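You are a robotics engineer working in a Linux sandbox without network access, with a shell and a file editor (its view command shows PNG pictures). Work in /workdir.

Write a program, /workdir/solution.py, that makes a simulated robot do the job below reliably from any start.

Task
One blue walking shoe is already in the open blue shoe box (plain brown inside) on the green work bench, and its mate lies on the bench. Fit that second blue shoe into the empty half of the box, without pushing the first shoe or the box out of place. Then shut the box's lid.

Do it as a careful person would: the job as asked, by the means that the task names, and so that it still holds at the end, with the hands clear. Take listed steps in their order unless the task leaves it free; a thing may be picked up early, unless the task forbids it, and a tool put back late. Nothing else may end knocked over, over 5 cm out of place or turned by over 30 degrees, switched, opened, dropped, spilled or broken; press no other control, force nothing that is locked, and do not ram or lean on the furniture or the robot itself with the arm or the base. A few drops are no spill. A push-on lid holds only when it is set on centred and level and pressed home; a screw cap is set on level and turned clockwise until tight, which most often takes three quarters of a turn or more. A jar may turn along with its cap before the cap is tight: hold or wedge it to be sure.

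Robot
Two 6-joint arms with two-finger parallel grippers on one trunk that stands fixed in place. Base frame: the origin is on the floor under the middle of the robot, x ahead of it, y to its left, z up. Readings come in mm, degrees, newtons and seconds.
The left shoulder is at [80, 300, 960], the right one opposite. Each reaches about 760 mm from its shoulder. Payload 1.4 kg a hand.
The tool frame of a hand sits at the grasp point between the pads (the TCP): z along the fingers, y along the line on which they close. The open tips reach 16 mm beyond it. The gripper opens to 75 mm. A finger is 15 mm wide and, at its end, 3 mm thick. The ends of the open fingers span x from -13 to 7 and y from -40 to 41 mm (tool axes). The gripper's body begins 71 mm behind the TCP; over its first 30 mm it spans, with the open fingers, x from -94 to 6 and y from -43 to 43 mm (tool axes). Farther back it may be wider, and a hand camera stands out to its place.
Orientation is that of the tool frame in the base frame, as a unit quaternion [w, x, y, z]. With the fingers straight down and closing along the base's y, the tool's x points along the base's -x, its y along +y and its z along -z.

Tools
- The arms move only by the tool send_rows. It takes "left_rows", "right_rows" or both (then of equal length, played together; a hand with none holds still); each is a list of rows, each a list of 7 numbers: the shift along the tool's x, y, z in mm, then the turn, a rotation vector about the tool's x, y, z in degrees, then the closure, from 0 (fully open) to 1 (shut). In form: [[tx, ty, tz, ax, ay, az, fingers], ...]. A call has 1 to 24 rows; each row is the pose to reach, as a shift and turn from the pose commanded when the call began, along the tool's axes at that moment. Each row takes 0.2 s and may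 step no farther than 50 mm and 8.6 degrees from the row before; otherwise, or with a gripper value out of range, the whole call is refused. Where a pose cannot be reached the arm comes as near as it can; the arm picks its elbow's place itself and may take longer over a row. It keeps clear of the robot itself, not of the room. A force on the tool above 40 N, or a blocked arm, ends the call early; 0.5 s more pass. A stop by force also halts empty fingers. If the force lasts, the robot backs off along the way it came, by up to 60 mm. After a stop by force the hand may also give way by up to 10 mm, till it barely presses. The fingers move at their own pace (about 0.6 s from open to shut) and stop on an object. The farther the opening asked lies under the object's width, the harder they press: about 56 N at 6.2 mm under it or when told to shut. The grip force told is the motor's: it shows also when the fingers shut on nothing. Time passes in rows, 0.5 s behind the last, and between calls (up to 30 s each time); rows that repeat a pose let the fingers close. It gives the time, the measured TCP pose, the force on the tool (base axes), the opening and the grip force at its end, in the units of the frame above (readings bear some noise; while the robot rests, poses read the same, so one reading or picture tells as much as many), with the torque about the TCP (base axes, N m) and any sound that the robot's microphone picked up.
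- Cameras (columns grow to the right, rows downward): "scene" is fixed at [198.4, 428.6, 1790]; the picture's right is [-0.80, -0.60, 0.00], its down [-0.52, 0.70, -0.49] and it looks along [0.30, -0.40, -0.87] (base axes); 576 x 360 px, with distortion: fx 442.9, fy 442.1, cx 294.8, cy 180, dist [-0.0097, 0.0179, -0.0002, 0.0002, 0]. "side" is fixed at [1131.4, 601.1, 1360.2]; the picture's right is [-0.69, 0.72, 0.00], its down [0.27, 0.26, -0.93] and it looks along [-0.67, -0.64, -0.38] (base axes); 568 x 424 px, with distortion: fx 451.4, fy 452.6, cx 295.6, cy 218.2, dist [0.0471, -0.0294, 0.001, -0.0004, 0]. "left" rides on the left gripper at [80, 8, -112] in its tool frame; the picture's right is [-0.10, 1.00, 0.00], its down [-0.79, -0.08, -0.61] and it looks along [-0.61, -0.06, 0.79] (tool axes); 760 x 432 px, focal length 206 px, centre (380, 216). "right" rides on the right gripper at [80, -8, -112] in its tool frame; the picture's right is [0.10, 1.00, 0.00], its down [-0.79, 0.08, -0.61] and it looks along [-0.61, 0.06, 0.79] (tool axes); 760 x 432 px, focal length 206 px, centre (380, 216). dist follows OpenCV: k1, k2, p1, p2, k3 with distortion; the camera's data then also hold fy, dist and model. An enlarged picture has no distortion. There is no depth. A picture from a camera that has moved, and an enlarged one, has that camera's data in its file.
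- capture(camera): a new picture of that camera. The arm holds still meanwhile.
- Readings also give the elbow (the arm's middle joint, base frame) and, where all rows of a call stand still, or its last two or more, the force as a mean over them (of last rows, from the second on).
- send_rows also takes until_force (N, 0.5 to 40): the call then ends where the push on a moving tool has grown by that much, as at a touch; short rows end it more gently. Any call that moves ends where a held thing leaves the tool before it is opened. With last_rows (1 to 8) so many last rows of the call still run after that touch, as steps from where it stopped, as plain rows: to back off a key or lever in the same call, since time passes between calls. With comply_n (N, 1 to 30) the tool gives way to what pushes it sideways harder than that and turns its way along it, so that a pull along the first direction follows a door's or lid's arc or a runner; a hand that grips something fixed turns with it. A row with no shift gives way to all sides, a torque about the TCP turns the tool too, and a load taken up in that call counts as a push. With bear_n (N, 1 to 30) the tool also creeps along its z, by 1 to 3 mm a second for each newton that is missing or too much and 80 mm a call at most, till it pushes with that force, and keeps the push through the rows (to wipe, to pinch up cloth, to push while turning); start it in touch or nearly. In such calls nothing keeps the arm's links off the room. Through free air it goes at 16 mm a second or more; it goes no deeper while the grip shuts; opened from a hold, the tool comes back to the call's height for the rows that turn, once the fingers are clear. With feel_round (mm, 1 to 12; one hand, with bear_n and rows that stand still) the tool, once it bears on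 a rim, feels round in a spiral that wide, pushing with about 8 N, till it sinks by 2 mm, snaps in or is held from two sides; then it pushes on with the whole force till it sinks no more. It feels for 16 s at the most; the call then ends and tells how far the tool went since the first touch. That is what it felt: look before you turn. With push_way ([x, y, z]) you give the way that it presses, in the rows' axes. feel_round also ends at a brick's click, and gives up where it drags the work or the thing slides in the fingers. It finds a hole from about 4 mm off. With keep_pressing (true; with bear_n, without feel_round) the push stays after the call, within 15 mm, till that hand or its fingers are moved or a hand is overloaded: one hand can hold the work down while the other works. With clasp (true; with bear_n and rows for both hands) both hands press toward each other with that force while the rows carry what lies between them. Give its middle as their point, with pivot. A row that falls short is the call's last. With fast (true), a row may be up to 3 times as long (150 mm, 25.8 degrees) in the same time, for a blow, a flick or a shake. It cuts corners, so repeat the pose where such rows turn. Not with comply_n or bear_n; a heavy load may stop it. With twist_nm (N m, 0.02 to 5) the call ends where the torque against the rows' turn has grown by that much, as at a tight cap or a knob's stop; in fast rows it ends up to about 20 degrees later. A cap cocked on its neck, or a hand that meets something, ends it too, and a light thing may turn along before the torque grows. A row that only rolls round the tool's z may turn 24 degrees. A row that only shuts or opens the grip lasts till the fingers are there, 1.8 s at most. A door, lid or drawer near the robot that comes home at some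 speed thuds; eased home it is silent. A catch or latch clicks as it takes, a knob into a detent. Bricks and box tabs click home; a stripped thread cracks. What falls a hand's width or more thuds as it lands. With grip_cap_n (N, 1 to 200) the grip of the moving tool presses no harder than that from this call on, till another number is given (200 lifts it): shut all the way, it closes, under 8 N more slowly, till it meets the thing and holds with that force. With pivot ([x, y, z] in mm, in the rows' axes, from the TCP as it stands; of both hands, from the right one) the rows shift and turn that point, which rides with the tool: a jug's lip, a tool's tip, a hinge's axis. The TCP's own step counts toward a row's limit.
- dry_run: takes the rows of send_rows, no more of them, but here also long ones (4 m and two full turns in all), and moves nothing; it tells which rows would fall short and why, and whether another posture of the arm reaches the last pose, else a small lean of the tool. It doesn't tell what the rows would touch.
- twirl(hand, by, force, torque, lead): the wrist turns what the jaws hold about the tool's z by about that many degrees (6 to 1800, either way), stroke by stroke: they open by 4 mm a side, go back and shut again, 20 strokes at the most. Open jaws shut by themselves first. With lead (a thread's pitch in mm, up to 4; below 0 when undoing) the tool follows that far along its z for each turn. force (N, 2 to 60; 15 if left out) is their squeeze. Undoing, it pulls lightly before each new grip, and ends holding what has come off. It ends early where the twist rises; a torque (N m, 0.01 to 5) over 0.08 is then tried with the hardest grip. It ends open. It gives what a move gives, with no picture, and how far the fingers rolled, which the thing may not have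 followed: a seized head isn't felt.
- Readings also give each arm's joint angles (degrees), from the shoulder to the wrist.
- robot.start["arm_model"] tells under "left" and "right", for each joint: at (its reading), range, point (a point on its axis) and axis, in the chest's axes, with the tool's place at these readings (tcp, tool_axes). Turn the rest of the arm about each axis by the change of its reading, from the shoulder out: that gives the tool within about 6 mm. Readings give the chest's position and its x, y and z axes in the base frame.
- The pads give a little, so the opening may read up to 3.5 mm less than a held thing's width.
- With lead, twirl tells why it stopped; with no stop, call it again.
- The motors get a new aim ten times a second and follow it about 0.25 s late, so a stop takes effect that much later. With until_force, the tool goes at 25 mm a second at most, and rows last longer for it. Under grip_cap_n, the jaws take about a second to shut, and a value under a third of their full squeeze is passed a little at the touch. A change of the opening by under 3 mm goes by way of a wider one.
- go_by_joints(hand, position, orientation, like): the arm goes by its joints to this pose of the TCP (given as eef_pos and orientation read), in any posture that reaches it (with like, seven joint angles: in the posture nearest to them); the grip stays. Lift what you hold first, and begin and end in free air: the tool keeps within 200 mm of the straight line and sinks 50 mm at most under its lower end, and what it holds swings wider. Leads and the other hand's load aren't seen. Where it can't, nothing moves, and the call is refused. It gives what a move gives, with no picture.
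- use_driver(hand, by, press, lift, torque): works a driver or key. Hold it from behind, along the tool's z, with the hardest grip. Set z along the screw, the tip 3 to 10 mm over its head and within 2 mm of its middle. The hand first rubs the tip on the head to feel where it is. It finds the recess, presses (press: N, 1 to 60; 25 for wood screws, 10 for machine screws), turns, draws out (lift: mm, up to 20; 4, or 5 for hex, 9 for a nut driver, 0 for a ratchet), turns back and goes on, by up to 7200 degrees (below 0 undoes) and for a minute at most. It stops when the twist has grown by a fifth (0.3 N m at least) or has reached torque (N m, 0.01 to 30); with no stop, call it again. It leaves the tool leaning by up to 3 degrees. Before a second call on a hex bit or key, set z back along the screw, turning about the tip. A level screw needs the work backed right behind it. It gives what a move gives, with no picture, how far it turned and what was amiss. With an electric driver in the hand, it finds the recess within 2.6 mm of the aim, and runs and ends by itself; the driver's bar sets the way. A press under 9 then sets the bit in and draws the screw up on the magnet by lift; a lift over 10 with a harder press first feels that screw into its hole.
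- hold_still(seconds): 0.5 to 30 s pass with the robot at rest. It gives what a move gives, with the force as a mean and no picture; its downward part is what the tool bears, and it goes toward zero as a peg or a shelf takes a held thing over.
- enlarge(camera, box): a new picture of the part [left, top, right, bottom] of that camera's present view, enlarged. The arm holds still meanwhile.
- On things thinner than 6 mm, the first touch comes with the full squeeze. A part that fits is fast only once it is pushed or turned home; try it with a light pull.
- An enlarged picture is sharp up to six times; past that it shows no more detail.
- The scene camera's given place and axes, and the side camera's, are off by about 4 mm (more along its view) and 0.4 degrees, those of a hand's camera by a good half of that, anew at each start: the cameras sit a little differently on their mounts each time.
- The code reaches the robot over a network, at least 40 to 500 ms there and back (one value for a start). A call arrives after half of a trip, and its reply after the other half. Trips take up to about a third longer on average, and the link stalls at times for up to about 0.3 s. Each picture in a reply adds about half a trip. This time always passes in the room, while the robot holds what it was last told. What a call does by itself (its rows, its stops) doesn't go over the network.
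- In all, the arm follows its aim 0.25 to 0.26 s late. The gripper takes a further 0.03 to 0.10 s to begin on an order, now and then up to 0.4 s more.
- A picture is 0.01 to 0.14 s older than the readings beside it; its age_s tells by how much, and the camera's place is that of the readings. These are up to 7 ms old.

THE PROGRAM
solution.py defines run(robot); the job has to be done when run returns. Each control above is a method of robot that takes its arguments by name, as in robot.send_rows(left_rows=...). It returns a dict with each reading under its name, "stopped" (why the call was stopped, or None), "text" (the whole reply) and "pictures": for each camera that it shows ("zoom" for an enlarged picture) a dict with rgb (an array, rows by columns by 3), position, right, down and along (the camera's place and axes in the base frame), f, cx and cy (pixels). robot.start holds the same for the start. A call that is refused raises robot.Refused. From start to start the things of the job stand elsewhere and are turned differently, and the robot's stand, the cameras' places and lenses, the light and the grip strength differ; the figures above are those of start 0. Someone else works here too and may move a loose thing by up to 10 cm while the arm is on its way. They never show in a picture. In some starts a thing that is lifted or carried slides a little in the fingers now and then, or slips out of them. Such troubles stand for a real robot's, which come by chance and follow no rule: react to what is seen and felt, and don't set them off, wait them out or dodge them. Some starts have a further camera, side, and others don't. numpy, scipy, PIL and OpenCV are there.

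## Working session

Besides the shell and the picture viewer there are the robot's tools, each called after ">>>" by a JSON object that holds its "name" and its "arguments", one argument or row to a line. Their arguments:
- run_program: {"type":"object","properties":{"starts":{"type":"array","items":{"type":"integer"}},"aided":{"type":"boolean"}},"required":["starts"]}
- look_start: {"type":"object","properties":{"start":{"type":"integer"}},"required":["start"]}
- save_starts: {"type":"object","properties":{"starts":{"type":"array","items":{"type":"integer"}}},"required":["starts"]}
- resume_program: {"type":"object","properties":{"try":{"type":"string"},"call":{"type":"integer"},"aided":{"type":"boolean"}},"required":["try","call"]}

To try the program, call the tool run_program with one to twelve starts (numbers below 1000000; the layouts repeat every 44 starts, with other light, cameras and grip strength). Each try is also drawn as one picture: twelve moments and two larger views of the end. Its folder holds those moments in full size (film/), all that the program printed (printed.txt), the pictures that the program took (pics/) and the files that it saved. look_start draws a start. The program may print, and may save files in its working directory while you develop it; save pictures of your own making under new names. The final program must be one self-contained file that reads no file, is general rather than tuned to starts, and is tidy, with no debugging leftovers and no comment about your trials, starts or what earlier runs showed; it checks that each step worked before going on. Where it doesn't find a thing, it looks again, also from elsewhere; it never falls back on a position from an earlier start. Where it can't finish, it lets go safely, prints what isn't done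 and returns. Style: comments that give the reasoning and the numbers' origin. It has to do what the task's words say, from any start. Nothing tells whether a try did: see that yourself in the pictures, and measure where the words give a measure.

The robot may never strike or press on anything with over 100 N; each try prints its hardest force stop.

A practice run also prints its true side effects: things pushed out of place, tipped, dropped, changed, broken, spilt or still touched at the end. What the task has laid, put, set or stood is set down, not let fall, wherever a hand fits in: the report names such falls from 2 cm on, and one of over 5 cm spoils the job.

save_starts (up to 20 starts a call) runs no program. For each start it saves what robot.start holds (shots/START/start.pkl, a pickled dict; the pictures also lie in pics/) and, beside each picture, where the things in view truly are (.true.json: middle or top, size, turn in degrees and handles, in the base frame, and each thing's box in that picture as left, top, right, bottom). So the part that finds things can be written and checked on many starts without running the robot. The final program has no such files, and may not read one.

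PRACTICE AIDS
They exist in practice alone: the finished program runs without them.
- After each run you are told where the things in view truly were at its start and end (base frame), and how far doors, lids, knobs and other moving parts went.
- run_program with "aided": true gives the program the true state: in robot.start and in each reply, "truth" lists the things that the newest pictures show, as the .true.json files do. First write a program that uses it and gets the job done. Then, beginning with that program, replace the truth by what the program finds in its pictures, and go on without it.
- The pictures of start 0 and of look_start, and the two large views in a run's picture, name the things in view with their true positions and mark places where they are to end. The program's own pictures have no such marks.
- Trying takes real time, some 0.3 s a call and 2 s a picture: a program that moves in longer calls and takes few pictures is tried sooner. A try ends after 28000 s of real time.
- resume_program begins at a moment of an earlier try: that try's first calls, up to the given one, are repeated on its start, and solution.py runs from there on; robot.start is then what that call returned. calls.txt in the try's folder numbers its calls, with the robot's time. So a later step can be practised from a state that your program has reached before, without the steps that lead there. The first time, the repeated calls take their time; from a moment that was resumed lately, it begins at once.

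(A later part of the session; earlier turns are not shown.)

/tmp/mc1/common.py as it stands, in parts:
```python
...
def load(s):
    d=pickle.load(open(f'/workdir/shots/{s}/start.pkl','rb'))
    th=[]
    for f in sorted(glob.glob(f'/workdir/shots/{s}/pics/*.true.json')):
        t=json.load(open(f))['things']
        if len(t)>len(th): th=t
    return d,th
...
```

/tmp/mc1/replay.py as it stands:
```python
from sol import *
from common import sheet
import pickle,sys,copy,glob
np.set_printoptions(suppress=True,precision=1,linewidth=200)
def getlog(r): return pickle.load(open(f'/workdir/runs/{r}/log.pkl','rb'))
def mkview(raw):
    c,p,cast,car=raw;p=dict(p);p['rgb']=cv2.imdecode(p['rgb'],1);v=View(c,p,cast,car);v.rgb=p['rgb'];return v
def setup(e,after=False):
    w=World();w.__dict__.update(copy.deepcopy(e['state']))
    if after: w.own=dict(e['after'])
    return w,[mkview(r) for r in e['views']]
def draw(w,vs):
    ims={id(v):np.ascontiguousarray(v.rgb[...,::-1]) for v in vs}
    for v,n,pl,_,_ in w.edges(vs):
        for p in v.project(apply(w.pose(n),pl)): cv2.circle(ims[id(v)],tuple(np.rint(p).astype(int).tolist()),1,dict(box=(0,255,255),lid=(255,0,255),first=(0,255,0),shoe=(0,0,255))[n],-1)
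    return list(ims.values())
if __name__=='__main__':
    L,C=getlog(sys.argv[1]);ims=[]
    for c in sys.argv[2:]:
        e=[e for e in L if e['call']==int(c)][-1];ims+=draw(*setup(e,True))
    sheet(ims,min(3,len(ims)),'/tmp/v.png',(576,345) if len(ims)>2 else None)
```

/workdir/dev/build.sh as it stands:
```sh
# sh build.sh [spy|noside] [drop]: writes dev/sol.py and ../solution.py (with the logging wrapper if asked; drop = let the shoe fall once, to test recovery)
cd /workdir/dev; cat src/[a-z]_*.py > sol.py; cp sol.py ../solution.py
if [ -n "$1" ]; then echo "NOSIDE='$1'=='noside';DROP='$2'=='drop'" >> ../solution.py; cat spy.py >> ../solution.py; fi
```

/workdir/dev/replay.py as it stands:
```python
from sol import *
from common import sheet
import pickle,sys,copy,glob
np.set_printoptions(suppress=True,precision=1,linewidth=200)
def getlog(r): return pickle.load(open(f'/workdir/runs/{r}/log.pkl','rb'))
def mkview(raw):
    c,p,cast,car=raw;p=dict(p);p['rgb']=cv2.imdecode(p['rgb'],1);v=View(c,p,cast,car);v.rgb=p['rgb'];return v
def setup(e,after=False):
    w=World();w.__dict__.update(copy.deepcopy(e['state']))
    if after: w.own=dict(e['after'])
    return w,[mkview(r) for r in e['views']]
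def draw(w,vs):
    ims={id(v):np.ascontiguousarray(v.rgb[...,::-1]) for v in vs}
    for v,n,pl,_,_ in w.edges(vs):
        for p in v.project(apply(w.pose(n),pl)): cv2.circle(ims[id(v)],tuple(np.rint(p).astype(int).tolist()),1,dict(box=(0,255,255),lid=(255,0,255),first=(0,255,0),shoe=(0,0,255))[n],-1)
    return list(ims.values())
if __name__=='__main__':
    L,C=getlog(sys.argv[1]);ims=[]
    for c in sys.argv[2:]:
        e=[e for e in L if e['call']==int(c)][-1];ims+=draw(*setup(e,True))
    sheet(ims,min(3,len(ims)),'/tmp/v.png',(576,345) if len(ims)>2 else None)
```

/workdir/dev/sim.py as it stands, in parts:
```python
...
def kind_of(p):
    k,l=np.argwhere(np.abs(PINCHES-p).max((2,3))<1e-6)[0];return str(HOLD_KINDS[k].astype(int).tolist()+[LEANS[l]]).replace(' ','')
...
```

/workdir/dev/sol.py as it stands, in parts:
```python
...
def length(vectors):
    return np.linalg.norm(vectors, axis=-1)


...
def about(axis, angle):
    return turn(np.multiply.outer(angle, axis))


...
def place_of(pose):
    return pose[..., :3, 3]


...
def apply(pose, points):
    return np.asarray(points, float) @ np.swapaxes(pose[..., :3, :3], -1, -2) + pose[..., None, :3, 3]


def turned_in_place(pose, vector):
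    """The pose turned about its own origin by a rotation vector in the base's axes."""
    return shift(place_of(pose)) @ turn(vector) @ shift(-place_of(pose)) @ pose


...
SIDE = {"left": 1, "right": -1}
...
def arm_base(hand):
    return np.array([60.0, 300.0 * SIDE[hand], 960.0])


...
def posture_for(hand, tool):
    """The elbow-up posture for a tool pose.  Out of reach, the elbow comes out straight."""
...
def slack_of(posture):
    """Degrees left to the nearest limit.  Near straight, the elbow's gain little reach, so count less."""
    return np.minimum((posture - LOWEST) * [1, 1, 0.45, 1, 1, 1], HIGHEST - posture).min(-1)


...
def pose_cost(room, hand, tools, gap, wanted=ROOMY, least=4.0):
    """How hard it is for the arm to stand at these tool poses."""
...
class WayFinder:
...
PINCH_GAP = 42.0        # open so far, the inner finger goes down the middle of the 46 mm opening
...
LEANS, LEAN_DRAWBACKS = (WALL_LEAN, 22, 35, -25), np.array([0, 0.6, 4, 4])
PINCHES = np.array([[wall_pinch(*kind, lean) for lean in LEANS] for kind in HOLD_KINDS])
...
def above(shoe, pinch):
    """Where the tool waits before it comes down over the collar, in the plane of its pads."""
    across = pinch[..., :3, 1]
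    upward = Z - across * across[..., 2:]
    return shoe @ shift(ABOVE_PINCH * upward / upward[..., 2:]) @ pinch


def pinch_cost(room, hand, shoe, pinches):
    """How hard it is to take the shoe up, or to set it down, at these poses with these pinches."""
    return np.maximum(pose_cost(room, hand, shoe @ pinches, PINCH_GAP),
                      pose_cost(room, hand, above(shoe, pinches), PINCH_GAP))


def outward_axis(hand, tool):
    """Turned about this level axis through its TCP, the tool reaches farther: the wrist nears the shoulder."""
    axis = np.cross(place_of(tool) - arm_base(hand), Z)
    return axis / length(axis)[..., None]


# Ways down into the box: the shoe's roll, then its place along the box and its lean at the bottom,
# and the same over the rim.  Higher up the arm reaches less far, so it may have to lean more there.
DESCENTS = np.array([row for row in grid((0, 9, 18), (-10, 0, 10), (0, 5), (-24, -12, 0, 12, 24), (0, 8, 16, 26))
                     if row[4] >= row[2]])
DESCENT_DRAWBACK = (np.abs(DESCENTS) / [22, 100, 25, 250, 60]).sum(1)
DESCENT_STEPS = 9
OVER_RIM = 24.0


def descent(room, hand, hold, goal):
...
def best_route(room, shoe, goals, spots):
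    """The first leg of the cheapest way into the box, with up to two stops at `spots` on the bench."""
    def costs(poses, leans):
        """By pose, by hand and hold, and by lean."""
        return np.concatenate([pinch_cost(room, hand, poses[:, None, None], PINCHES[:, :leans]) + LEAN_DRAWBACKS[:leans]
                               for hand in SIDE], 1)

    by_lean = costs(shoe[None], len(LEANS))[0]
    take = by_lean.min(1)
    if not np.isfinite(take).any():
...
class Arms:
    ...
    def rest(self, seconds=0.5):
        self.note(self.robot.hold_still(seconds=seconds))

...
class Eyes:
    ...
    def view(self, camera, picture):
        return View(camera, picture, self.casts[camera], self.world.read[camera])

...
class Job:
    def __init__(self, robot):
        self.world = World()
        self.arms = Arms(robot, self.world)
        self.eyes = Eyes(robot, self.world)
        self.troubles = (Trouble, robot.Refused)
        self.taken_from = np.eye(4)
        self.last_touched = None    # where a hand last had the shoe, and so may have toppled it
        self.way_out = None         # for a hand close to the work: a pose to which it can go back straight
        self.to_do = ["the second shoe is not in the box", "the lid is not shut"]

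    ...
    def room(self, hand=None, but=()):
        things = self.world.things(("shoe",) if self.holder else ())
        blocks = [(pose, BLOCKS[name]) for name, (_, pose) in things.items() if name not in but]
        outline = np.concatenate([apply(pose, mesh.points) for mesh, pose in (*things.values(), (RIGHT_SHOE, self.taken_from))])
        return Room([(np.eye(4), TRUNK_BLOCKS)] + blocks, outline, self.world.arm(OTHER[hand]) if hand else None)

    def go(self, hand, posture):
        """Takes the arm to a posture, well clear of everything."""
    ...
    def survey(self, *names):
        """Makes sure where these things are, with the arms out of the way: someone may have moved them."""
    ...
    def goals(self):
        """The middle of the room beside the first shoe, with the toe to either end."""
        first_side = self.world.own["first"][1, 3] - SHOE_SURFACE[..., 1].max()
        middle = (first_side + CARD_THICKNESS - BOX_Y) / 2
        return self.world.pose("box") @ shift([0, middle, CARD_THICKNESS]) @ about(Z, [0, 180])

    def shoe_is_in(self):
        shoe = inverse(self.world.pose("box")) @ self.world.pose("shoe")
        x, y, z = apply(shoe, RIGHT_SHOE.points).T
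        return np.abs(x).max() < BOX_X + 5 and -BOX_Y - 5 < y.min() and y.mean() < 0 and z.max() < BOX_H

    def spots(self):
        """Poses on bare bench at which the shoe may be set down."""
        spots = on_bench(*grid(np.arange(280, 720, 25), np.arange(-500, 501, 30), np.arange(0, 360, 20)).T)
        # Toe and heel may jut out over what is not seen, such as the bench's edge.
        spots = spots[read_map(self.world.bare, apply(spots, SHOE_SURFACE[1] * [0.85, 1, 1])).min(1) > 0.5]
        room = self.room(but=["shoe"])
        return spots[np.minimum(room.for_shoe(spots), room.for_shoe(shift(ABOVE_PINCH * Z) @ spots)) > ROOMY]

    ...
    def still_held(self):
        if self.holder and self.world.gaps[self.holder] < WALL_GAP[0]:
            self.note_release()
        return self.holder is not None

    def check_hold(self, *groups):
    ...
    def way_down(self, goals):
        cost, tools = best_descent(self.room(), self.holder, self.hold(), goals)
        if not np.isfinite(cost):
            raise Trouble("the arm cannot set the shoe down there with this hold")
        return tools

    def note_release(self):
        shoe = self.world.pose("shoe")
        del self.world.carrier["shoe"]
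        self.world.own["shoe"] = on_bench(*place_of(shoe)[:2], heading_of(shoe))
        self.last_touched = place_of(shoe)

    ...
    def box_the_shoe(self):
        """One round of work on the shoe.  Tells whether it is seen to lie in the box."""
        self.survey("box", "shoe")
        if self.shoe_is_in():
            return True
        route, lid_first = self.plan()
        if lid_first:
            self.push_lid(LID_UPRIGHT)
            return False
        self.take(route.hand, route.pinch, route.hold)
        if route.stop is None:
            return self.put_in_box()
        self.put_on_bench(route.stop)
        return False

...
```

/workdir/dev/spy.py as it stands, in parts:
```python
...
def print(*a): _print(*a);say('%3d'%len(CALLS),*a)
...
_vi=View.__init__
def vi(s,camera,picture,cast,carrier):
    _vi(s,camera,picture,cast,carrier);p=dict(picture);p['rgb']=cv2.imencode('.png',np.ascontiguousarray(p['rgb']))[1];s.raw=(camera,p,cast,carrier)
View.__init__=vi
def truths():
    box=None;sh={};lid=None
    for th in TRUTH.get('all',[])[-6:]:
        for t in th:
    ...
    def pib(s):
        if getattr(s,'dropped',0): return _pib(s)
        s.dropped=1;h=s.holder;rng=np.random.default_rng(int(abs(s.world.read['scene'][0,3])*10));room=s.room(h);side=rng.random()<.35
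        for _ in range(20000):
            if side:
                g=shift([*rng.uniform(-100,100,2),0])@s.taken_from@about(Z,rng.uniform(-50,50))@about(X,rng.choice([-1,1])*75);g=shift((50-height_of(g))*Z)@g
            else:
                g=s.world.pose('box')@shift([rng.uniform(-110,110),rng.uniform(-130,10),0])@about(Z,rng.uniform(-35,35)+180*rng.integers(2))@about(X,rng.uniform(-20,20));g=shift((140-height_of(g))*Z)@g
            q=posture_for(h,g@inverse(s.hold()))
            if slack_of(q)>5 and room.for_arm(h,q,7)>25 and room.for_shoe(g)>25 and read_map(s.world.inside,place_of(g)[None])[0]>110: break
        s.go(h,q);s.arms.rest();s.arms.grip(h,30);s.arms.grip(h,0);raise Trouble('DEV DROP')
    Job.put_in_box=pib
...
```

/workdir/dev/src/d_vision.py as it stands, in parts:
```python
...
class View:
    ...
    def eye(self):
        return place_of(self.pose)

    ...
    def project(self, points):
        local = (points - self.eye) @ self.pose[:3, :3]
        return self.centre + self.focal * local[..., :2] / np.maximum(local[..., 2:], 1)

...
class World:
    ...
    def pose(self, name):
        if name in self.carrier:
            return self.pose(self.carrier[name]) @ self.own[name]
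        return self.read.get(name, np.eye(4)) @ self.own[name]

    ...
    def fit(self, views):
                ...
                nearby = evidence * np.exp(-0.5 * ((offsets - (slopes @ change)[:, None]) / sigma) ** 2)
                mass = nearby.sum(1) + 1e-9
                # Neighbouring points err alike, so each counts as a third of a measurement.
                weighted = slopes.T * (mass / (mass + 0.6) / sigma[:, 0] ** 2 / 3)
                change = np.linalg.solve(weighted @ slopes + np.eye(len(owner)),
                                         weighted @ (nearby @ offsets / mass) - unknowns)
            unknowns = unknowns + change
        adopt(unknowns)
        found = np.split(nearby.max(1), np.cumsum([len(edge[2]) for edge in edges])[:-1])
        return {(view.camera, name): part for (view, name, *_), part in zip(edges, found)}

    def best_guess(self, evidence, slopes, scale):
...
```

```bash
cd /workdir/dev; export OMP_NUM_THREADS=1 OPENBLAS_NUM_THREADS=1; cat > x3.py <<'E'
from replay import *
import collections,re
K=collections.Counter()
for r in sorted(glob.glob('../runs/0[01]*/log.pkl')):
    x=pickle.load(open(r,'rb'))
    if not isinstance(x,tuple): continue
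    L,C=x;ml=0;ms=99;mf=0
    for i,(n,k,c) in enumerate(C,1):
        if 'aim' in c: ml=max(ml,np.abs(c['aim']-c['q']).max());ms=min(ms,slack_of(c['aim']));mf=max(mf,length(np.array(c[c['hand']+'_contact_force'])))
        if n=='send_rows':
            for l in c['text'].split('\n'):
                if not l.startswith(('left_','right_','chest','time')) and 'joints allow' not in l and 'heard' not in l: print(r[8:-8],i,l[:230])
    if r>'../runs/010':print(r[8:-8],'lead %.1f slack %.1f F %.0f'%(ml,ms,mf),end='; ')
E
python x3.py
```

```text
008_start6 1 right hand out of reach, approached as far as the arm can: row 1 (row 1: the arm would meet the robot's body; short by 23.0 mm and 6.0 degrees)
008_start6 2 left hand out of reach, approached as far as the arm can: row 1 (row 1: the arm would meet the robot's body; short by 21.0 mm and 7.0 degrees)
008_start6 3 left hand out of reach, approached as far as the arm can: row 1 (row 1: the arm would meet the robot's body; short by 28.0 mm and 7.0 degrees)
008_start6 11 right hand out of reach, approached as far as the arm can: row 1 (row 1: the arm would meet the robot's body; short by 35.0 mm and 1.0 degrees)
008_start6 16 right hand out of reach, approached as far as the arm can: row 2 (row 2: the arm would meet the robot's body; short by 10.0 mm and 0.0 degrees)
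008_start6 17 right hand out of reach, approached as far as the arm can: row 1 (row 1: the arm would meet the robot's body; short by 9.0 mm and 0.0 degrees)
008_start6 18 right hand out of reach, approached as far as the arm can: row 1 (row 1: the arm would meet the robot's body; short by 8.0 mm and 0.0 degrees)
008_start6 20 right hand out of reach, approached as far as the arm can: row 13 (row 13: joint 4 at its end (1 is at the shoulder); short by 5.0 mm and 0.0 degrees)
008_start6 21 right hand out of reach, approached as far as the arm can: row 1 (row 1: joint 4 at its end (1 is at the shoulder); short by 6.0 mm and 0.0 degrees)
008_start6 22 right hand out of reach, approached as far as the arm can: row 1 (row 1: joint 4 at its end (1 is at the shoulder); short by 6.0 mm and 1.0 degrees)
008_start6 23 right hand out of reach, approached as far as the arm can: row 1 (row 1: joint 4 at its end (1 is at the shoulder); short by 7.0 mm and 1.0 degrees)
008_start6 24 right hand out of reach, approached as far as the arm can: row 1 (row 1: joint 4 at its end (1 is at the shoulder); short by 7.0 mm and 1.0 degrees)
008_start6 25 right hand out of reach, approached as far as the arm can: row 1 (row 1: joint 4 at its end (1 is at the shoulder); short by 7.0 mm and 1.0 degrees)
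008_start6 26 right hand out of reach, approached as far as the arm can: row 1 (row 1: joint 4 at its end (1 is at the shoulder); short by 9.0 mm and 1.0 degrees)
008_start6 27 right hand out of reach, approached as far as the arm can: row 1 (row 1: joint 4 at its end (1 is at the shoulder); short by 8.0 mm and 1.0 degrees)
008_start6 28 right hand out of reach, approached as far as the arm can: row 1 (row 1: joint 4 at its end (1 is at the shoulder); short by 8.0 mm and 1.0 degrees)
008_start6 29 right hand out of reach, approached as far as the arm can: row 1 (row 1: joint 4 at its end (1 is at the shoulder); short by 7.0 mm and 1.0 degrees)
008_start6 30 right hand out of reach, approached as far as the arm can: row 1 (row 1: joint 4 at its end (1 is at the shoulder); short by 5.0 mm and 1.0 degrees)
008_start6 35 right hand out of reach, approached as far as the arm can: row 2 (row 2: joint 4 at its end (1 is at the shoulder); short by 9.0 mm and 1.0 degrees)
008_start6 36 right hand out of reach, approached as far as the arm can: row 5 (row 5: joint 4 at its end (1 is at the shoulder); short by 9.0 mm and 1.0 degrees)
008_start6 37 right hand out of reach, approached as far as the arm can: row 16 (row 16: the arm would meet the robot's body; short by 6.0 mm and 1.0 degrees)
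008_start6 38 right hand out of reach, approached as far as the arm can: row 1 (row 1: the arm would meet the robot's body; short by 9.0 mm and 1.0 degrees)
008_start6 39 right hand out of reach, approached as far as the arm can: row 1 (row 1: the arm would meet the robot's body; short by 9.0 mm and 1.0 degrees)
008_start6 40 right hand out of reach, approached as far as the arm can: row 1 (row 1: the arm would meet the robot's body; short by 9.0 mm and 1.0 degrees)
008_start6 41 right hand out of reach, approached as far as the arm can: row 1 (row 1: the arm would meet the robot's body; short by 9.0 mm and 1.0 degrees)
008_start6 42 right hand out of reach, approached as far as the arm can: row 1 (row 1: the arm would meet the robot's body; short by 9.0 mm and 1.0 degrees)
008_start6 43 right hand out of reach, approached as far as the arm can: row 1 (row 1: the arm would meet the robot's body; short by 9.0 mm and 1.0 degrees)
008_start6 44 right hand out of reach, approached as far as the arm can: row 1 (row 1: the arm would meet the robot's body; short by 9.0 mm and 1.0 degrees)
008_start6 45 right hand out of reach, approached as far as the arm can: row 1 (row 1: the arm would meet the robot's body; short by 8.0 mm and 2.0 degrees)
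008_start6 46 right hand out of reach, approached as far as the arm can: row 1 (row 1: the arm would meet the robot's body; short by 5.0 mm and 2.0 degrees)
008_start6 47 right hand out of reach, approached as far as the arm can: row 1 (row 1: the arm would meet the robot's body; short by 3.0 mm and 2.0 degrees)
008_start6 48 right hand out of reach, approached as far as the arm can: row 2 (row 2: the arm would meet the robot's body; short by 5.0 mm and 3.0 degrees)
008_start6 49 right hand out of reach, approached as far as the arm can: row 2 (row 2: the arm would meet the robot's body; short by 7.0 mm and 3.0 degrees)
008_start6 50 right hand out of reach, approached as far as the arm can: row 1 (row 1: the arm would meet the robot's body; short by 6.0 mm and 2.0 degrees)
008_start6 51 right hand out of reach, approached as far as the arm can: row 1 (row 1: the arm would meet the robot's body; short by 7.0 mm and 2.0 degrees)
008_start6 52 right hand out of reach, approached as far as the arm can: row 1 (row 1: the arm would meet the robot's body; short by 9.0 mm and 2.0 degrees)
008_start6 53 right hand out of reach, approached as far as the arm can: row 1 (row 1: the arm would meet the robot's body; short by 6.0 mm and 2.0 degrees)
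008_start6 54 right hand out of reach, approached as far as the arm can: row 5 (row 5: joint 4 at its end (1 is at the shoulder); short by 8.0 mm and 2.0 degrees)
008_start6 55 right hand out of reach, approached as far as the arm can: row 1 (row 1: joint 4 at its end (1 is at the shoulder); short by 7.0 mm and 1.0 degrees)
008_start6 56 right hand out of reach, approached as far as the arm can: row 1 (row 1: joint 4 at its end (1 is at the shoulder); short by 6.0 mm and 1.0 degrees)
008_start6 59 right hand out of reach, approached as far as the arm can: row 22 (row 22: joint 4 at its end (1 is at the shoulder); short by 6.0 mm and 2.0 degrees)
008_start6 62 right hand out of reach, approached as far as the arm can: row 5 (row 5: joint 6 at its end (1 is at the shoulder); short by 4.0 mm and 4.0 degrees)
008_start6 68 right hand out of reach, approached as far as the arm can: row 15 (row 15: the arm is stretched; short by 4.0 mm and 1.0 degrees)
008_start6 69 right hand out of reach, approached as far as the arm can: row 1 (row 1: the arm is stretched; short by 4.0 mm and 1.0 degrees)
008_start6 70 right hand out of reach, approached as far as the arm can: row 1 (row 1: the arm is stretched; short by 7.0 mm and 1.0 degrees)
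008_start6 74 right hand out of reach, approached as far as the arm can: row 17 (row 17: joint 4 at its end (1 is at the shoulder); short by 4.0 mm and 1.0 degrees)
008_start6 75 right hand out of reach, approached as far as the arm can: row 1 (row 1: joint 4 at its end (1 is at the shoulder); short by 6.0 mm and 1.0 degrees)
008_start6 76 right hand out of reach, approached as far as the arm can: row 2 (row 2: joint 4 at its end (1 is at the shoulder); short by 10.0 mm and 2.0 degrees)
008_start6 80 right hand out of reach, approached as far as the arm can: row 16 (row 16: the arm is stretched; short by 28.0 mm and 5.0 degrees)
008_start6 88 right hand out of reach, approached as far as the arm can: row 1 (row 1: the arm is stretched; short by 18.0 mm and 4.0 degrees)
008_start6 93 right hand out of reach, approached as far as the arm can: row 1 (row 1: the arm is stretched; short by 6.0 mm and 1.0 degrees)
008_start6 94 right hand out of reach, approached as far as the arm can: row 1 (row 1: the arm is stretched; short by 8.0 mm and 1.0 degrees)
008_start6 95 right hand out of reach, approached as far as the arm can: row 1 (row 1: the arm is stretched; short by 8.0 mm and 1.0 degrees)
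008_start6 96 right hand out of reach, approached as far as the arm can: row 1 (row 1: the arm is stretched; short by 8.0 mm and 1.0 degrees)
008_start6 97 right hand out of reach, approached as far as the arm can: row 1 (row 1: the arm is stretched; short by 9.0 mm and 1.0 degrees)
008_start6 98 right hand out of reach, approached as far as the arm can: row 1 (row 1: the arm is stretched; short by 7.0 mm and 1.0 degrees)
008_start6 99 right hand out of reach, approached as far as the arm can: row 1 (row 1: the arm is stretched; short by 7.0 mm and 1.0 degrees)
008_start6 100 right hand out of reach, approached as far as the arm can: row 1 (row 1: the arm is stretched; short by 6.0 mm and 1.0 degrees)
008_start6 101 right hand out of reach, approached as far as the arm can: row 1 (row 1: the arm is stretched; short by 7.0 mm and 1.0 degrees)
008_start6 102 right hand out of reach, approached as far as the arm can: row 2 (row 2: the arm is stretched; short by 10.0 mm and 1.0 degrees)
008_start6 103 right hand out of reach, approached as far as the arm can: row 2 (row 2: the arm is stretched; short by 9.0 mm and 1.0 degrees)
008_start6 104 right hand out of reach, approached as far as the arm can: row 3 (row 3: the arm is stretched; short by 9.0 mm and 1.0 degrees)
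008_start6 105 right hand out of reach, approached as far as the arm can: row 3 (row 3: the arm is stretched; short by 9.0 mm and 1.0 degrees)
008_start6 106 right hand out of reach, approached as far as the arm can: row 2 (row 2: the arm is stretched; short by 9.0 mm and 2.0 degrees)
008_start6 111 right hand out of reach, approached as far as the arm can: row 2 (row 2: the arm is stretched; short by 9.0 mm and 2.0 degrees)
008_start6 112 right hand out of reach, approached as far as the arm can: row 1 (row 1: the arm is stretched; short by 5.0 mm and 1.0 degrees)
008_start6 113 right hand out of reach, approached as far as the arm can: row 1 (row 1: the arm is stretched; short by 7.0 mm and 1.0 degrees)
008_start6 114 right hand out of reach, approached as far as the arm can: row 1 (row 1: the arm is stretched; short by 6.0 mm and 1.0 degrees)
008_start6 115 right hand out of reach, approached as far as the arm can: row 1 (row 1: the arm is stretched; short by 5.0 mm and 1.0 degrees)
008_start6 116 right hand out of reach, approached as far as the arm can: row 1 (row 1: the arm is stretched; short by 6.0 mm and 1.0 degrees)
008_start6 117 right hand out of reach, approached as far as the arm can: row 1 (row 1: the arm is stretched; short by 7.0 mm and 1.0 degrees)
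008_start6 118 right hand out of reach, approached as far as the arm can: row 1 (row 1: the arm is stretched; short by 6.0 mm and 1.0 degrees)
008_start6 119 right hand out of reach, approached as far as the arm can: row 1 (row 1: the arm is stretched; short by 8.0 mm and 1.0 degrees)
008_start6 120 right hand out of reach, approached as far as the arm can: row 1 (row 1: the arm is stretched; short by 6.0 mm and 1.0 degrees)
008_start6 121 right hand out of reach, approached as far as the arm can: row 1 (row 1: the arm is stretched; short by 5.0 mm and 1.0 degrees)
008_start6 122 right hand out of reach, approached as far as the arm can: row 2 (row 2: the arm is stretched; short by 5.0 mm and 2.0 degrees)
008_start6 124 right hand out of reach, approached as far as the arm can: row 2 (row 2: the arm is stretched; short by 4.0 mm and 2.0 degrees)
008_start6 125 right hand out of reach, approached as far as the arm can: row 2 (row 2: the arm is stretched; short by 4.0 mm and 2.0 degrees)
008_start6 126 right hand out of reach, approached as far as the arm can: row 7 (row 7: the arm can't take that pose from this posture; short by 8.0 mm and 2.0 degrees)
008_start6 127 right hand out of reach, approached as far as the arm can: row 2 (row 2: the arm can't take that pose from this posture; short by 11.0 mm and 1.0 degrees)
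008_start6 128 right hand out of reach, approached as far as the arm can: row 2 (row 2: the arm can't take that pose from this posture; short by 10.0 mm and 1.0 degrees)
008_start6 129 right hand out of reach, approached as far as the arm can: row 1 (row 1: the arm can't take that pose from this posture; short by 8.0 mm and 1.0 degrees)
008_start6 130 right hand out of reach, approached as far as the arm can: row 2 (row 2: the arm can't take that pose from this posture; short by 10.0 mm and 2.0 degrees)
008_start6 131 right hand out of reach, approached as far as the arm can: row 14 (row 14: the arm is stretched; short by 5.0 mm and 2.0 degrees)
008_start6 134 right hand out of reach, approached as far as the arm can: row 8 (row 8: joint 6 at its end (1 is at the shoulder); short by 4.0 mm and 0.0 degrees)
008_start6 135 right hand out of reach, approached as far as the arm can: row 1 (row 1: joint 6 at its end (1 is at the shoulder); short by 6.0 mm and 1.0 degrees)
008_start6 136 right hand out of reach, approached as far as the arm can: row 1 (row 1: joint 6 at its end (1 is at the shoulder); short by 6.0 mm and 1.0 degrees)
008_start6 143 right hand out of reach, approached as far as the arm can: row 12 (row 12: joint 1 at its end (1 is at the shoulder); short by 9.0 mm and 2.0 degrees)
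008_start6 146 right hand out of reach, approached as far as the arm can: row 18 (row 18: joint 6 at its end (1 is at the shoulder); short by 10.0 mm and 1.0 degrees)
008_start6 147 right hand out of reach, approached as far as the arm can: row 1 (row 1: joint 6 at its end (1 is at the shoulder); short by 7.0 mm and 1.0 degrees)
008_start6 148 right hand out of reach, approached as far as the arm can: row 1 (row 1: joint 6 at its end (1 is at the shoulder); short by 7.0 mm and 1.0 degrees)
008_start6 149 right hand out of reach, approached as far as the arm can: row 1 (row 1: joint 6 at its end (1 is at the shoulder); short by 7.0 mm and 1.0 degrees)
008_start6 150 right hand out of reach, approached as far as the arm can: row 1 (row 1: joint 6 at its end (1 is at the shoulder); short by 7.0 mm and 1.0 degrees)
008_start6 156 right hand out of reach, approached as far as the arm can: row 8 (row 8: joint 4 at its end (1 is at the shoulder); short by 4.0 mm and 2.0 degrees)
008_start6 157 right hand out of reach, approached as far as the arm can: row 11 (row 11: joint 5 at its end (1 is at the shoulder); short by 4.0 mm and 2.0 degrees)
008_start6 160 right hand out of reach, approached as far as the arm can: row 18 (row 18: joint 6 at its end (1 is at the shoulder); short by 5.0 mm and 3.0 degrees)
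008_start6 161 right hand out of reach, approached as far as the arm can: row 2 (row 2: joint 6 at its end (1 is at the shoulder); short by 5.0 mm and 2.0 degrees)
008_start6 162 right hand out of reach, approached as far as the arm can: row 2 (row 2: joint 6 at its end (1 is at the shoulder); short by 5.0 mm and 2.0 degrees)
008_start6 163 right hand out of reach, approached as far as the arm can: row 2 (row 2: joint 6 at its end (1 is at the shoulder); short by 9.0 mm and 2.0 degrees)
008_start6 173 right hand out of reach, approached as far as the arm can: row 3 (row 3: joint 4 at its end (1 is at the shoulder); short by 13.0 mm and 1.0 degrees)
008_start6 178 right hand out of reach, approached as far as the arm can: row 1 (row 1: joint 4 at its end (1 is at the shoulder); short by 5.0 mm and 0.0 degrees)
008_start6 179 right hand out of reach, approached as far as the arm can: row 2 (row 2: joint 4 at its end (1 is at the shoulder); short by 10.0 mm and 1.0 degrees)
008_start6 186 right hand out of reach, approached as far as the arm can: row 14 (row 14: the arm is stretched; short by 7.0 mm and 0.0 degrees)
008_start6 187 right hand out of reach, approached as far as the arm can: row 1 (row 1: the arm is stretched; short by 7.0 mm and 0.0 degrees)
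008_start6 192 right hand out of reach, approached as far as the arm can: row 2 (row 2: the arm is stretched; short by 9.0 mm and 1.0 degrees)
008_start6 197 right hand out of reach, approached as far as the arm can: row 9 (row 9: joint 4 at its end (1 is at the shoulder); short by 10.0 mm and 1.0 degrees)
008_start6 198 right hand out of reach, approached as far as the arm can: row 2 (row 2: joint 4 at its end (1 is at the shoulder); short by 11.0 mm and 1.0 degrees)
008_start6 199 right hand out of reach, approached as far as the arm can: row 2 (row 2: joint 4 at its end (1 is at the shoulder); short by 10.0 mm and 1.0 degrees)
008_start6 200 right hand out of reach, approached as far as the arm can: row 3 (row 3: joint 4 at its end (1 is at the shoulder); short by 9.0 mm and 1.0 degrees)
008_start6 203 right hand out of reach, approached as far as the arm can: row 20 (row 20: the arm can't take that pose from this posture; short by 4.0 mm and 0.0 degrees)
008_start6 204 right hand out of reach, approached as far as the arm can: row 1 (row 1: the arm can't take that pose from this posture; short by 5.0 mm and 0.0 degrees)
008_start6 205 right hand out of reach, approached as far as the arm can: row 23 (row 23: the arm is stretched; short by 10.0 mm and 1.0 degrees)
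008_start6 206 right hand out of reach, approached as far as the arm can: row 1 (row 1: the arm is stretched; short by 5.0 mm and 1.0 degrees)
008_start6 207 right hand out of reach, approached as far as the arm can: row 3 (row 3: the arm is stretched; short by 10.0 mm and 1.0 degrees)
008_start6 208 stops so far: 1
008_start6 208 stopped in row 17 (right hand): the arm was blocked; the commanded pose is now the measured one
008_start6 209 stops so far: 1
008_start6 210 stops so far: 2, the hardest at 40 N
008_start6 210 stopped in row 2 (right hand): the force on the tool passed its limit at 40 N (the readings are from after the stop); the commanded pose is now the measured one
008_start6 211 stops so far: 2, the hardest at 40 N
008_start6 212 stops so far: 2, the hardest at 40 N
008_start6 213 stops so far: 3, the hardest at 40 N
008_start6 213 stopped in row 2 (right hand): the force on the tool passed its limit at 40 N (the readings are from after the stop); the commanded pose is now the measured one
008_start6 214 stops so far: 3, the hardest at 40 N
008_start6 215 stops so far: 4, the hardest at 40 N
008_start6 215 stopped in row 3 (right hand): the force on the tool passed its limit at 40 N (the readings are from after the stop); the commanded pose is now the measured one
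008_start6 216 stops so far: 4, the hardest at 40 N
008_start6 217 right hand out of reach, approached as far as the arm can: row 1 (row 1: the arm is stretched; short by 32.0 mm and 4.0 degrees)
008_start6 217 stops so far: 5, the hardest at 40 N
008_start6 217 stopped in row 2 (right hand): the force on the tool passed its limit at 40 N (the readings are from after the stop); the commanded pose is now the measured one
009_start0 72 stopped in row 11 (right hand): the held thing left the tool; the commanded pose is now the measured one
010_start0 lead 2.3 slack 2.7 F 14; 010_start1 lead 2.3 slack 8.4 F 11; 010_start10 lead 1.8 slack 8.6 F 12; 010_start16 lead 6.8 slack 4.9 F 21; 010_start19 lead 2.1 slack 10.2 F 9; 010_start20 lead 2.6 slack 8.2 F 14; 010_start26 lead 5.3 slack 6.3 F 18; 010_start5 lead 1.8 slack 3.1 F 11; 010_start8 lead 2.8 slack 12.2 F 13; 010_start9 lead 2.3 slack 8.9 F 11; 011_start11 lead 1.6 slack 10.6 F 9; 011_start12 lead 2.0 slack 7.4 F 16; 011_start19 lead 2.5 slack 2.3 F 14; 011_start21 lead 2.8 slack 0.1 F 15; 011_start23 lead 2.3 slack 10.0 F 15; 011_start27 lead 6.7 slack 3.3 F 23; 011_start28 lead 2.7 slack 10.5 F 13; 011_start30 lead 3.1 slack 0.2 F 13; 012_start14 lead 1.9 slack 10.2 F 13; 012_start15 41 stopped in row 1 (right hand): the held thing left the tool; the commanded pose is now the measured one
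012_start15 lead 2.0 slack 11.9 F 14; 012_start18 lead 1.5 slack 13.0 F 10; 012_start22 lead 2.6 slack -0.5 F 15; 012_start24 lead 2.1 slack 5.4 F 17; 012_start25 49 stopped in row 12 (right hand): the held thing left the tool; the commanded pose is now the measured one
012_start25 lead 1.9 slack 14.9 F 11; 012_start29 lead 5.4 slack 6.5 F 10; 012_start31 lead 3.7 slack 12.3 F 11; 012_start44 lead 2.9 slack 1.8 F 15; 012_start63 lead 2.6 slack 9.0 F 15; 013_start51 lead 1.5 slack 22.3 F 11; 013_start52 lead 3.5 slack 0.2 F 18; 013_start53 67 right hand out of reach, approached as far as the arm can: row 12 (row 12: joint 4 at its end (1 is at the shoulder); short by 4.0 mm and 2.0 degrees)
013_start53 lead 4.2 slack 1.2 F 14; 013_start54 135 stopped in row 1 (right hand): the held thing left the tool; the commanded pose is now the measured one
013_start54 lead 3.9 slack 0.7 F 16; 013_start55 lead 1.8 slack 7.6 F 14; 013_start56 lead 1.8 slack 22.3 F 9; 
```

```bash
cd /workdir/dev; export OMP_NUM_THREADS=1 OPENBLAS_NUM_THREADS=1; cat > ed.py <<'E'
def sub(f,a,b):
    import glob
    f=glob.glob('/workdir/dev/src/'+f+'_*.py')[0] if len(f)==1 else f
    s=open(f).read();assert s.count(a)==1,(f,a,s.count(a));open(f,'w').write(s.replace(a,b))
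E
python - <<'E'
from ed import sub
sub('d','''        found = np.split(nearby.max(1), np.cumsum([len(edge[2]) for edge in edges])[:-1])
        return {(view.camera, name): part for (view, name, *_), part in zip(edges, found)}
''','''        found, ends = {}, np.cumsum([len(edge[2]) for edge in edges])
        for (view, name, *_), part in zip(edges, np.split(nearby.max(1), ends)):
            found[view.camera, name] = np.r_[found.get((view.camera, name), []), part]
        return found
''')
sub('e','''def pinch_cost(room, hand, shoe, pinches):
    """How hard it is to take the shoe up, or to set it down, at these poses with these pinches."""
    return np.maximum(pose_cost(room, hand, shoe @ pinches, PINCH_GAP),
                      pose_cost(room, hand, above(shoe, pinches), PINCH_GAP))


def outward_axis(hand, tool):
    """Turned about this level axis through its TCP, the tool reaches farther: the wrist nears the shoulder."""
    axis = np.cross(place_of(tool) - arm_base(hand), Z)
    return axis / length(axis)[..., None]
''','''def outward_axis(hand, tool):
    """Turned about this level axis through its TCP, the tool reaches farther: the wrist nears the shoulder."""
    axis = np.cross(place_of(tool) - arm_base(hand), Z)
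    return axis / length(axis)[..., None]


def pinch_cost(room, hand, shoe, pinches, give=0.0):
    """How hard it is to take the shoe up, or to set it down, at these poses with these pinches.

    Over the collar, where the arm reaches less far, the tool is turned outward by `give`.
    """
    waiting = above(shoe, pinches)
    waiting = turned_in_place(waiting, give * outward_axis(hand, waiting))
    return np.maximum(pose_cost(room, hand, shoe @ pinches, PINCH_GAP), pose_cost(room, hand, waiting, PINCH_GAP))
''')
sub('e','''    def costs(poses, leans):
        """By pose, by hand and hold, and by lean."""
        return np.concatenate([pinch_cost(room, hand, poses[:, None, None], PINCHES[:, :leans]) + LEAN_DRAWBACKS[:leans]
                               for hand in SIDE], 1)

    by_lean = costs(shoe[None], len(LEANS))[0]
''','''    def costs(poses, leans, give=0.0):
        """By pose, by hand and hold, and by lean."""
        by_hand = [pinch_cost(room, hand, poses[:, None, None], PINCHES[:, :leans], give) for hand in SIDE]
        return np.concatenate(by_hand, 1) + LEAN_DRAWBACKS[:leans] + give / 3

    by_lean = np.minimum(*(costs(shoe[None], len(LEANS), give)[0] for give in (0.0, 10.0)))
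''')
sub('g','''        self.way_out = None         # for''','''        self.slipped = False
        self.way_out = None         # for''')
sub('g','''WALL_GAP[0]:
            self.note_release()
''','''WALL_GAP[0]:
            self.note_release()
            self.slipped = True
''')
sub('g','''        self.survey("box", "shoe")
        if self.shoe_is_in():
            return True
''','''        self.survey("box", "shoe")
        # A shoe that slipped into the box lies anyhow, so it gets one try at being set down properly.
        slipped, self.slipped = self.slipped, False
        if self.shoe_is_in() and not slipped:
            return True
''')
E
sh build.sh; cat > x1.py <<'E'
from replay import *
from sim import kind_of
import time
for run,call in (('013_start51',999),('013_start56',60)):
    L,C=getlog(run);e=[e for e in L if e['call']<=call][-1];w,vs=setup(e,True)
    J=Job.__new__(Job);J.world=w;J.taken_from=np.eye(4);w.bare=np.ones((85,150));w.bare[:25]=0
    for k in range(2):
        t=time.time();r=best_route(J.room(but=["shoe"]), w.pose("shoe"), J.goals(), J.spots());print(run,r.cost,r.hand,r.hand and kind_of(r.pinch),r.stop is not None and place_of(r.stop),time.time()-t)
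        w.own['shoe']=J.goals()[0]
E
python x1.py
```

```text
013_start51 4.49700482539582 right [1,0,52,-72,7.0] False 1.5046734809875488
013_start51 2.101723103324663 right [1,0,25,-72,22] False 1.4740033149719238
013_start56 inf None None False 0.2586383819580078
013_start56 2.3012035069084864 left [1,0,25,-72,22] False 2.1513803005218506
```

```bash
cd /workdir/dev; python - <<'E'
from ed import sub
sub('build.sh',"DROP='$2'=='drop'","MODE='$2';DROP=MODE in('drop','dropin')")
sub('spy.py','''def vi(s,camera,picture,cast,carrier):
''','''def vi(s,camera,picture,cast,carrier):
    if MODE=='blind' and camera not in SIDE:
        _vi(s,camera,picture,cast,carrier);t=min((t for t in TRUTH['all'][0] if t['name']=='walking shoe'),key=lambda t:t['centre'][2])
        P=apply(about(Z,np.arange(0,360,20)),[[165,0,-40],[165,0,40]]).reshape(-1,3)+t['centre'];picture=dict(picture)
        picture['rgb']=cv2.fillConvexPoly(np.array(picture['rgb'],order='C'),cv2.convexHull(s.project(P).astype(np.int32)),(70,45,30))
''')
sub('spy.py','''        s.go(h,q);s.arms.rest()''','''        else: q=posture_for(h,s.way_down(s.goals())[0])
        if MODE=='dropin': q=posture_for(h,s.way_down(s.goals())[0])
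        s.go(h,q);s.arms.rest()''')
E
sh build.sh spy blind; tail -c 300 build.sh
```

```text
y (with the logging wrapper if asked; drop = let the shoe fall once, to test recovery)
cd /workdir/dev; cat src/[a-z]_*.py > sol.py; cp sol.py ../solution.py
if [ -n "$1" ]; then echo "NOSIDE='$1'=='noside';MODE='$2';DROP=MODE in('drop','dropin')" >> ../solution.py; cat spy.py >> ../solution.py; fi
```

>>> {"name": "run_program", "arguments": {
  "starts": [572013,352008,748017],
  "aided": true
}}

```text
start 572013: the program ran to its end; ended at 554 s after 185 calls; force stops 0; side effects: none; picture: runs/015_start572013/film.png
truly, at the start (base frame, mm): walking shoe middle [479.0, -208.0, 819.0], turned 180.0 degrees; blue shoe box top [506.0, 39.0, 783.0], turned -86.0 degrees; blue shoe box lid middle [718.0, 55.0, 948.0], turned to 150.0 degrees (shut 0.0, open 150.0); right bench drawer middle [506.0, -337.0, 662.0], slid to 0.0 (shut 0.0, open 330.0); middle bench drawer middle [506.0, 170.0, 662.0], slid to 0.0 (shut 0.0, open 330.0); blue shoe box middle [506.0, 39.0, 833.0], turned -86.0 degrees; walking shoe middle [559.0, 40.0, 823.0], turned -86.0 degrees; sole brush middle [650.0, -479.0, 797.0], turned -70.0 degrees; olive duster middle [706.0, 284.0, 793.0], its own corners [[768.0, 346.0, 781.0], [649.0, 325.0, 782.0], [649.0, 255.0, 782.0], [770.0, 249.0, 782.0]], 36% lying open; school shoe middle [721.0, 425.0, 815.0], turned 4.0 degrees; school shoe middle [719.0, 535.0, 815.0], turned 4.0 degrees; tie of the olive duster middle [805.0, 280.0, 782.0]
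truly, at the end (base frame, mm): blue shoe box lid middle [501.0, 37.0, 887.0], turned to -0.0 degrees (shut 0.0, open 150.0)
truly, parts that move: blue shoe box lid turns from 0 (shut) to 150 (open) degrees: 150 at the start, -0 to 150 on the way, -0 at the end; right bench drawer slides from 0 (shut) to 330 (open) mm: 0 at the start, 0 to 0 on the way, 0 at the end; middle bench drawer slides from 0 (shut) to 330 (open) mm: 0 at the start, 0 to 0 on the way, 0 at the end; right small cupboard door turns from 0 (shut) to 112 (open) degrees: 0 at the start, 0 to 0 on the way, 0 at the end; left small cupboard door turns from 0 (shut) to 112 (open) degrees: 0 at the start, 0 to 0 on the way, 0 at the end; surface cleaner bottle trigger turns from 0 (shut) to 20 (open) degrees: -0 at the start, -0 to -0 on the way, -0 at the end
Looking again: the box is no longer where it was.
Done: both shoes are in the box, and its lid is shut.

start 352008: the program ran to its end; ended at 367 s after 190 calls; force stops 0; side effects: none; picture: runs/015_start352008/film.png
truly, at the start (base frame, mm): walking shoe middle [525.0, -335.0, 819.0], turned -6.0 degrees; blue shoe box top [626.0, 38.0, 783.0], turned 24.0 degrees; blue shoe box lid middle [540.0, 232.0, 948.0], turned to 150.0 degrees (shut 0.0, open 150.0); middle bench drawer middle [506.0, 170.0, 662.0], slid to 0.0 (shut 0.0, open 330.0); right bench drawer middle [506.0, -337.0, 662.0], slid to 0.0 (shut 0.0, open 330.0); sole brush middle [698.0, -530.0, 797.0], turned -70.0 degrees; walking shoe middle [607.0, 87.0, 823.0], turned 24.0 degrees; olive duster middle [706.0, 284.0, 793.0], its own corners [[768.0, 346.0, 781.0], [649.0, 325.0, 782.0], [649.0, 255.0, 782.0], [770.0, 249.0, 782.0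]], 36% lying open; blue shoe box middle [626.0, 38.0, 833.0], turned 24.0 degrees
truly, at the end (base frame, mm): walking shoe middle [638.0, -13.0, 823.0], turned 23.0 degrees; blue shoe box lid middle [629.0, 32.0, 887.0], turned to -0.0 degrees (shut 0.0, open 150.0)
truly, parts that move: blue shoe box lid turns from 0 (shut) to 150 (open) degrees: 150 at the start, -0 to 150 on the way, -0 at the end; middle bench drawer slides from 0 (shut) to 330 (open) mm: 0 at the start, 0 to 0 on the way, 0 at the end; right bench drawer slides from 0 (shut) to 330 (open) mm: 0 at the start, 0 to 0 on the way, 0 at the end; right small cupboard door turns from 0 (shut) to 112 (open) degrees: 0 at the start, 0 to 0 on the way, 0 at the end; left small cupboard door turns from 0 (shut) to 112 (open) degrees: 0 at the start, 0 to 0 on the way, 0 at the end
Looking again: the shoe is no longer where it was.
Done: both shoes are in the box, and its lid is shut.

start 748017: the program ran to its end; ended at 541 s after 251 calls; force stops 0; side effects: none; picture: runs/015_start748017/film.png
truly, at the start (base frame, mm): walking shoe middle [450.0, -194.0, 819.0], turned 177.0 degrees; blue shoe box lid middle [581.0, -150.0, 948.0], turned to 150.0 degrees (shut 0.0, open 150.0); right bench drawer middle [456.0, -337.0, 662.0], slid to 0.0 (shut 0.0, open 330.0); sole brush middle [600.0, -403.0, 797.0], turned -70.0 degrees; middle bench drawer middle [456.0, 170.0, 662.0], slid to 0.0 (shut 0.0, open 330.0); olive duster middle [656.0, 284.0, 793.0], its own corners [[718.0, 346.0, 781.0], [599.0, 325.0, 782.0], [599.0, 255.0, 782.0], [720.0, 249.0, 782.0]], 36% lying open; school shoe middle [671.0, 425.0, 815.0], turned 4.0 degrees; blue shoe box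 middle [600.0, 62.0, 833.0], turned 175.0 degrees; walking shoe middle [592.0, 10.0, 823.0], turned 175.0 degrees; school shoe middle [669.0, 535.0, 815.0], turned 4.0 degrees; tie of the olive duster middle [755.0, 280.0, 782.0]; left bench drawer middle [456.0, 677.0, 662.0], slid to 0.0 (shut 0.0, open 330.0); dark shoe brush middle [830.0, 280.0, 799.0], turned -84.0 degrees; right small cupboard door middle [824.0, -269.0, 1002.0], turned to 0.0 degrees (shut 0.0, open 112.0)
truly, at the end (base frame, mm): walking shoe middle [604.0, 109.0, 823.0], turned -5.0 degrees; blue shoe box lid middle [601.0, 69.0, 887.0], turned to -0.0 degrees (shut 0.0, open 150.0)
truly, parts that move: blue shoe box lid turns from 0 (shut) to 150 (open) degrees: 150 at the start, -0 to 150 on the way, -0 at the end; right bench drawer slides from 0 (shut) to 330 (open) mm: 0 at the start, 0 to 0 on the way, 0 at the end; middle bench drawer slides from 0 (shut) to 330 (open) mm: 0 at the start, 0 to 0 on the way, 0 at the end; left bench drawer slides from 0 (shut) to 330 (open) mm: 0 at the start, 0 to 0 on the way, 0 at the end; right small cupboard door turns from 0 (shut) to 112 (open) degrees: 0 at the start, 0 to 0 on the way, 0 at the end; left small cupboard door turns from 0 (shut) to 112 (open) degrees: 0 at the start, 0 to 0 on the way, 0 at the end
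Looking again: the shoe is no longer where it was.
Done: both shoes are in the box, and its lid is shut.
```

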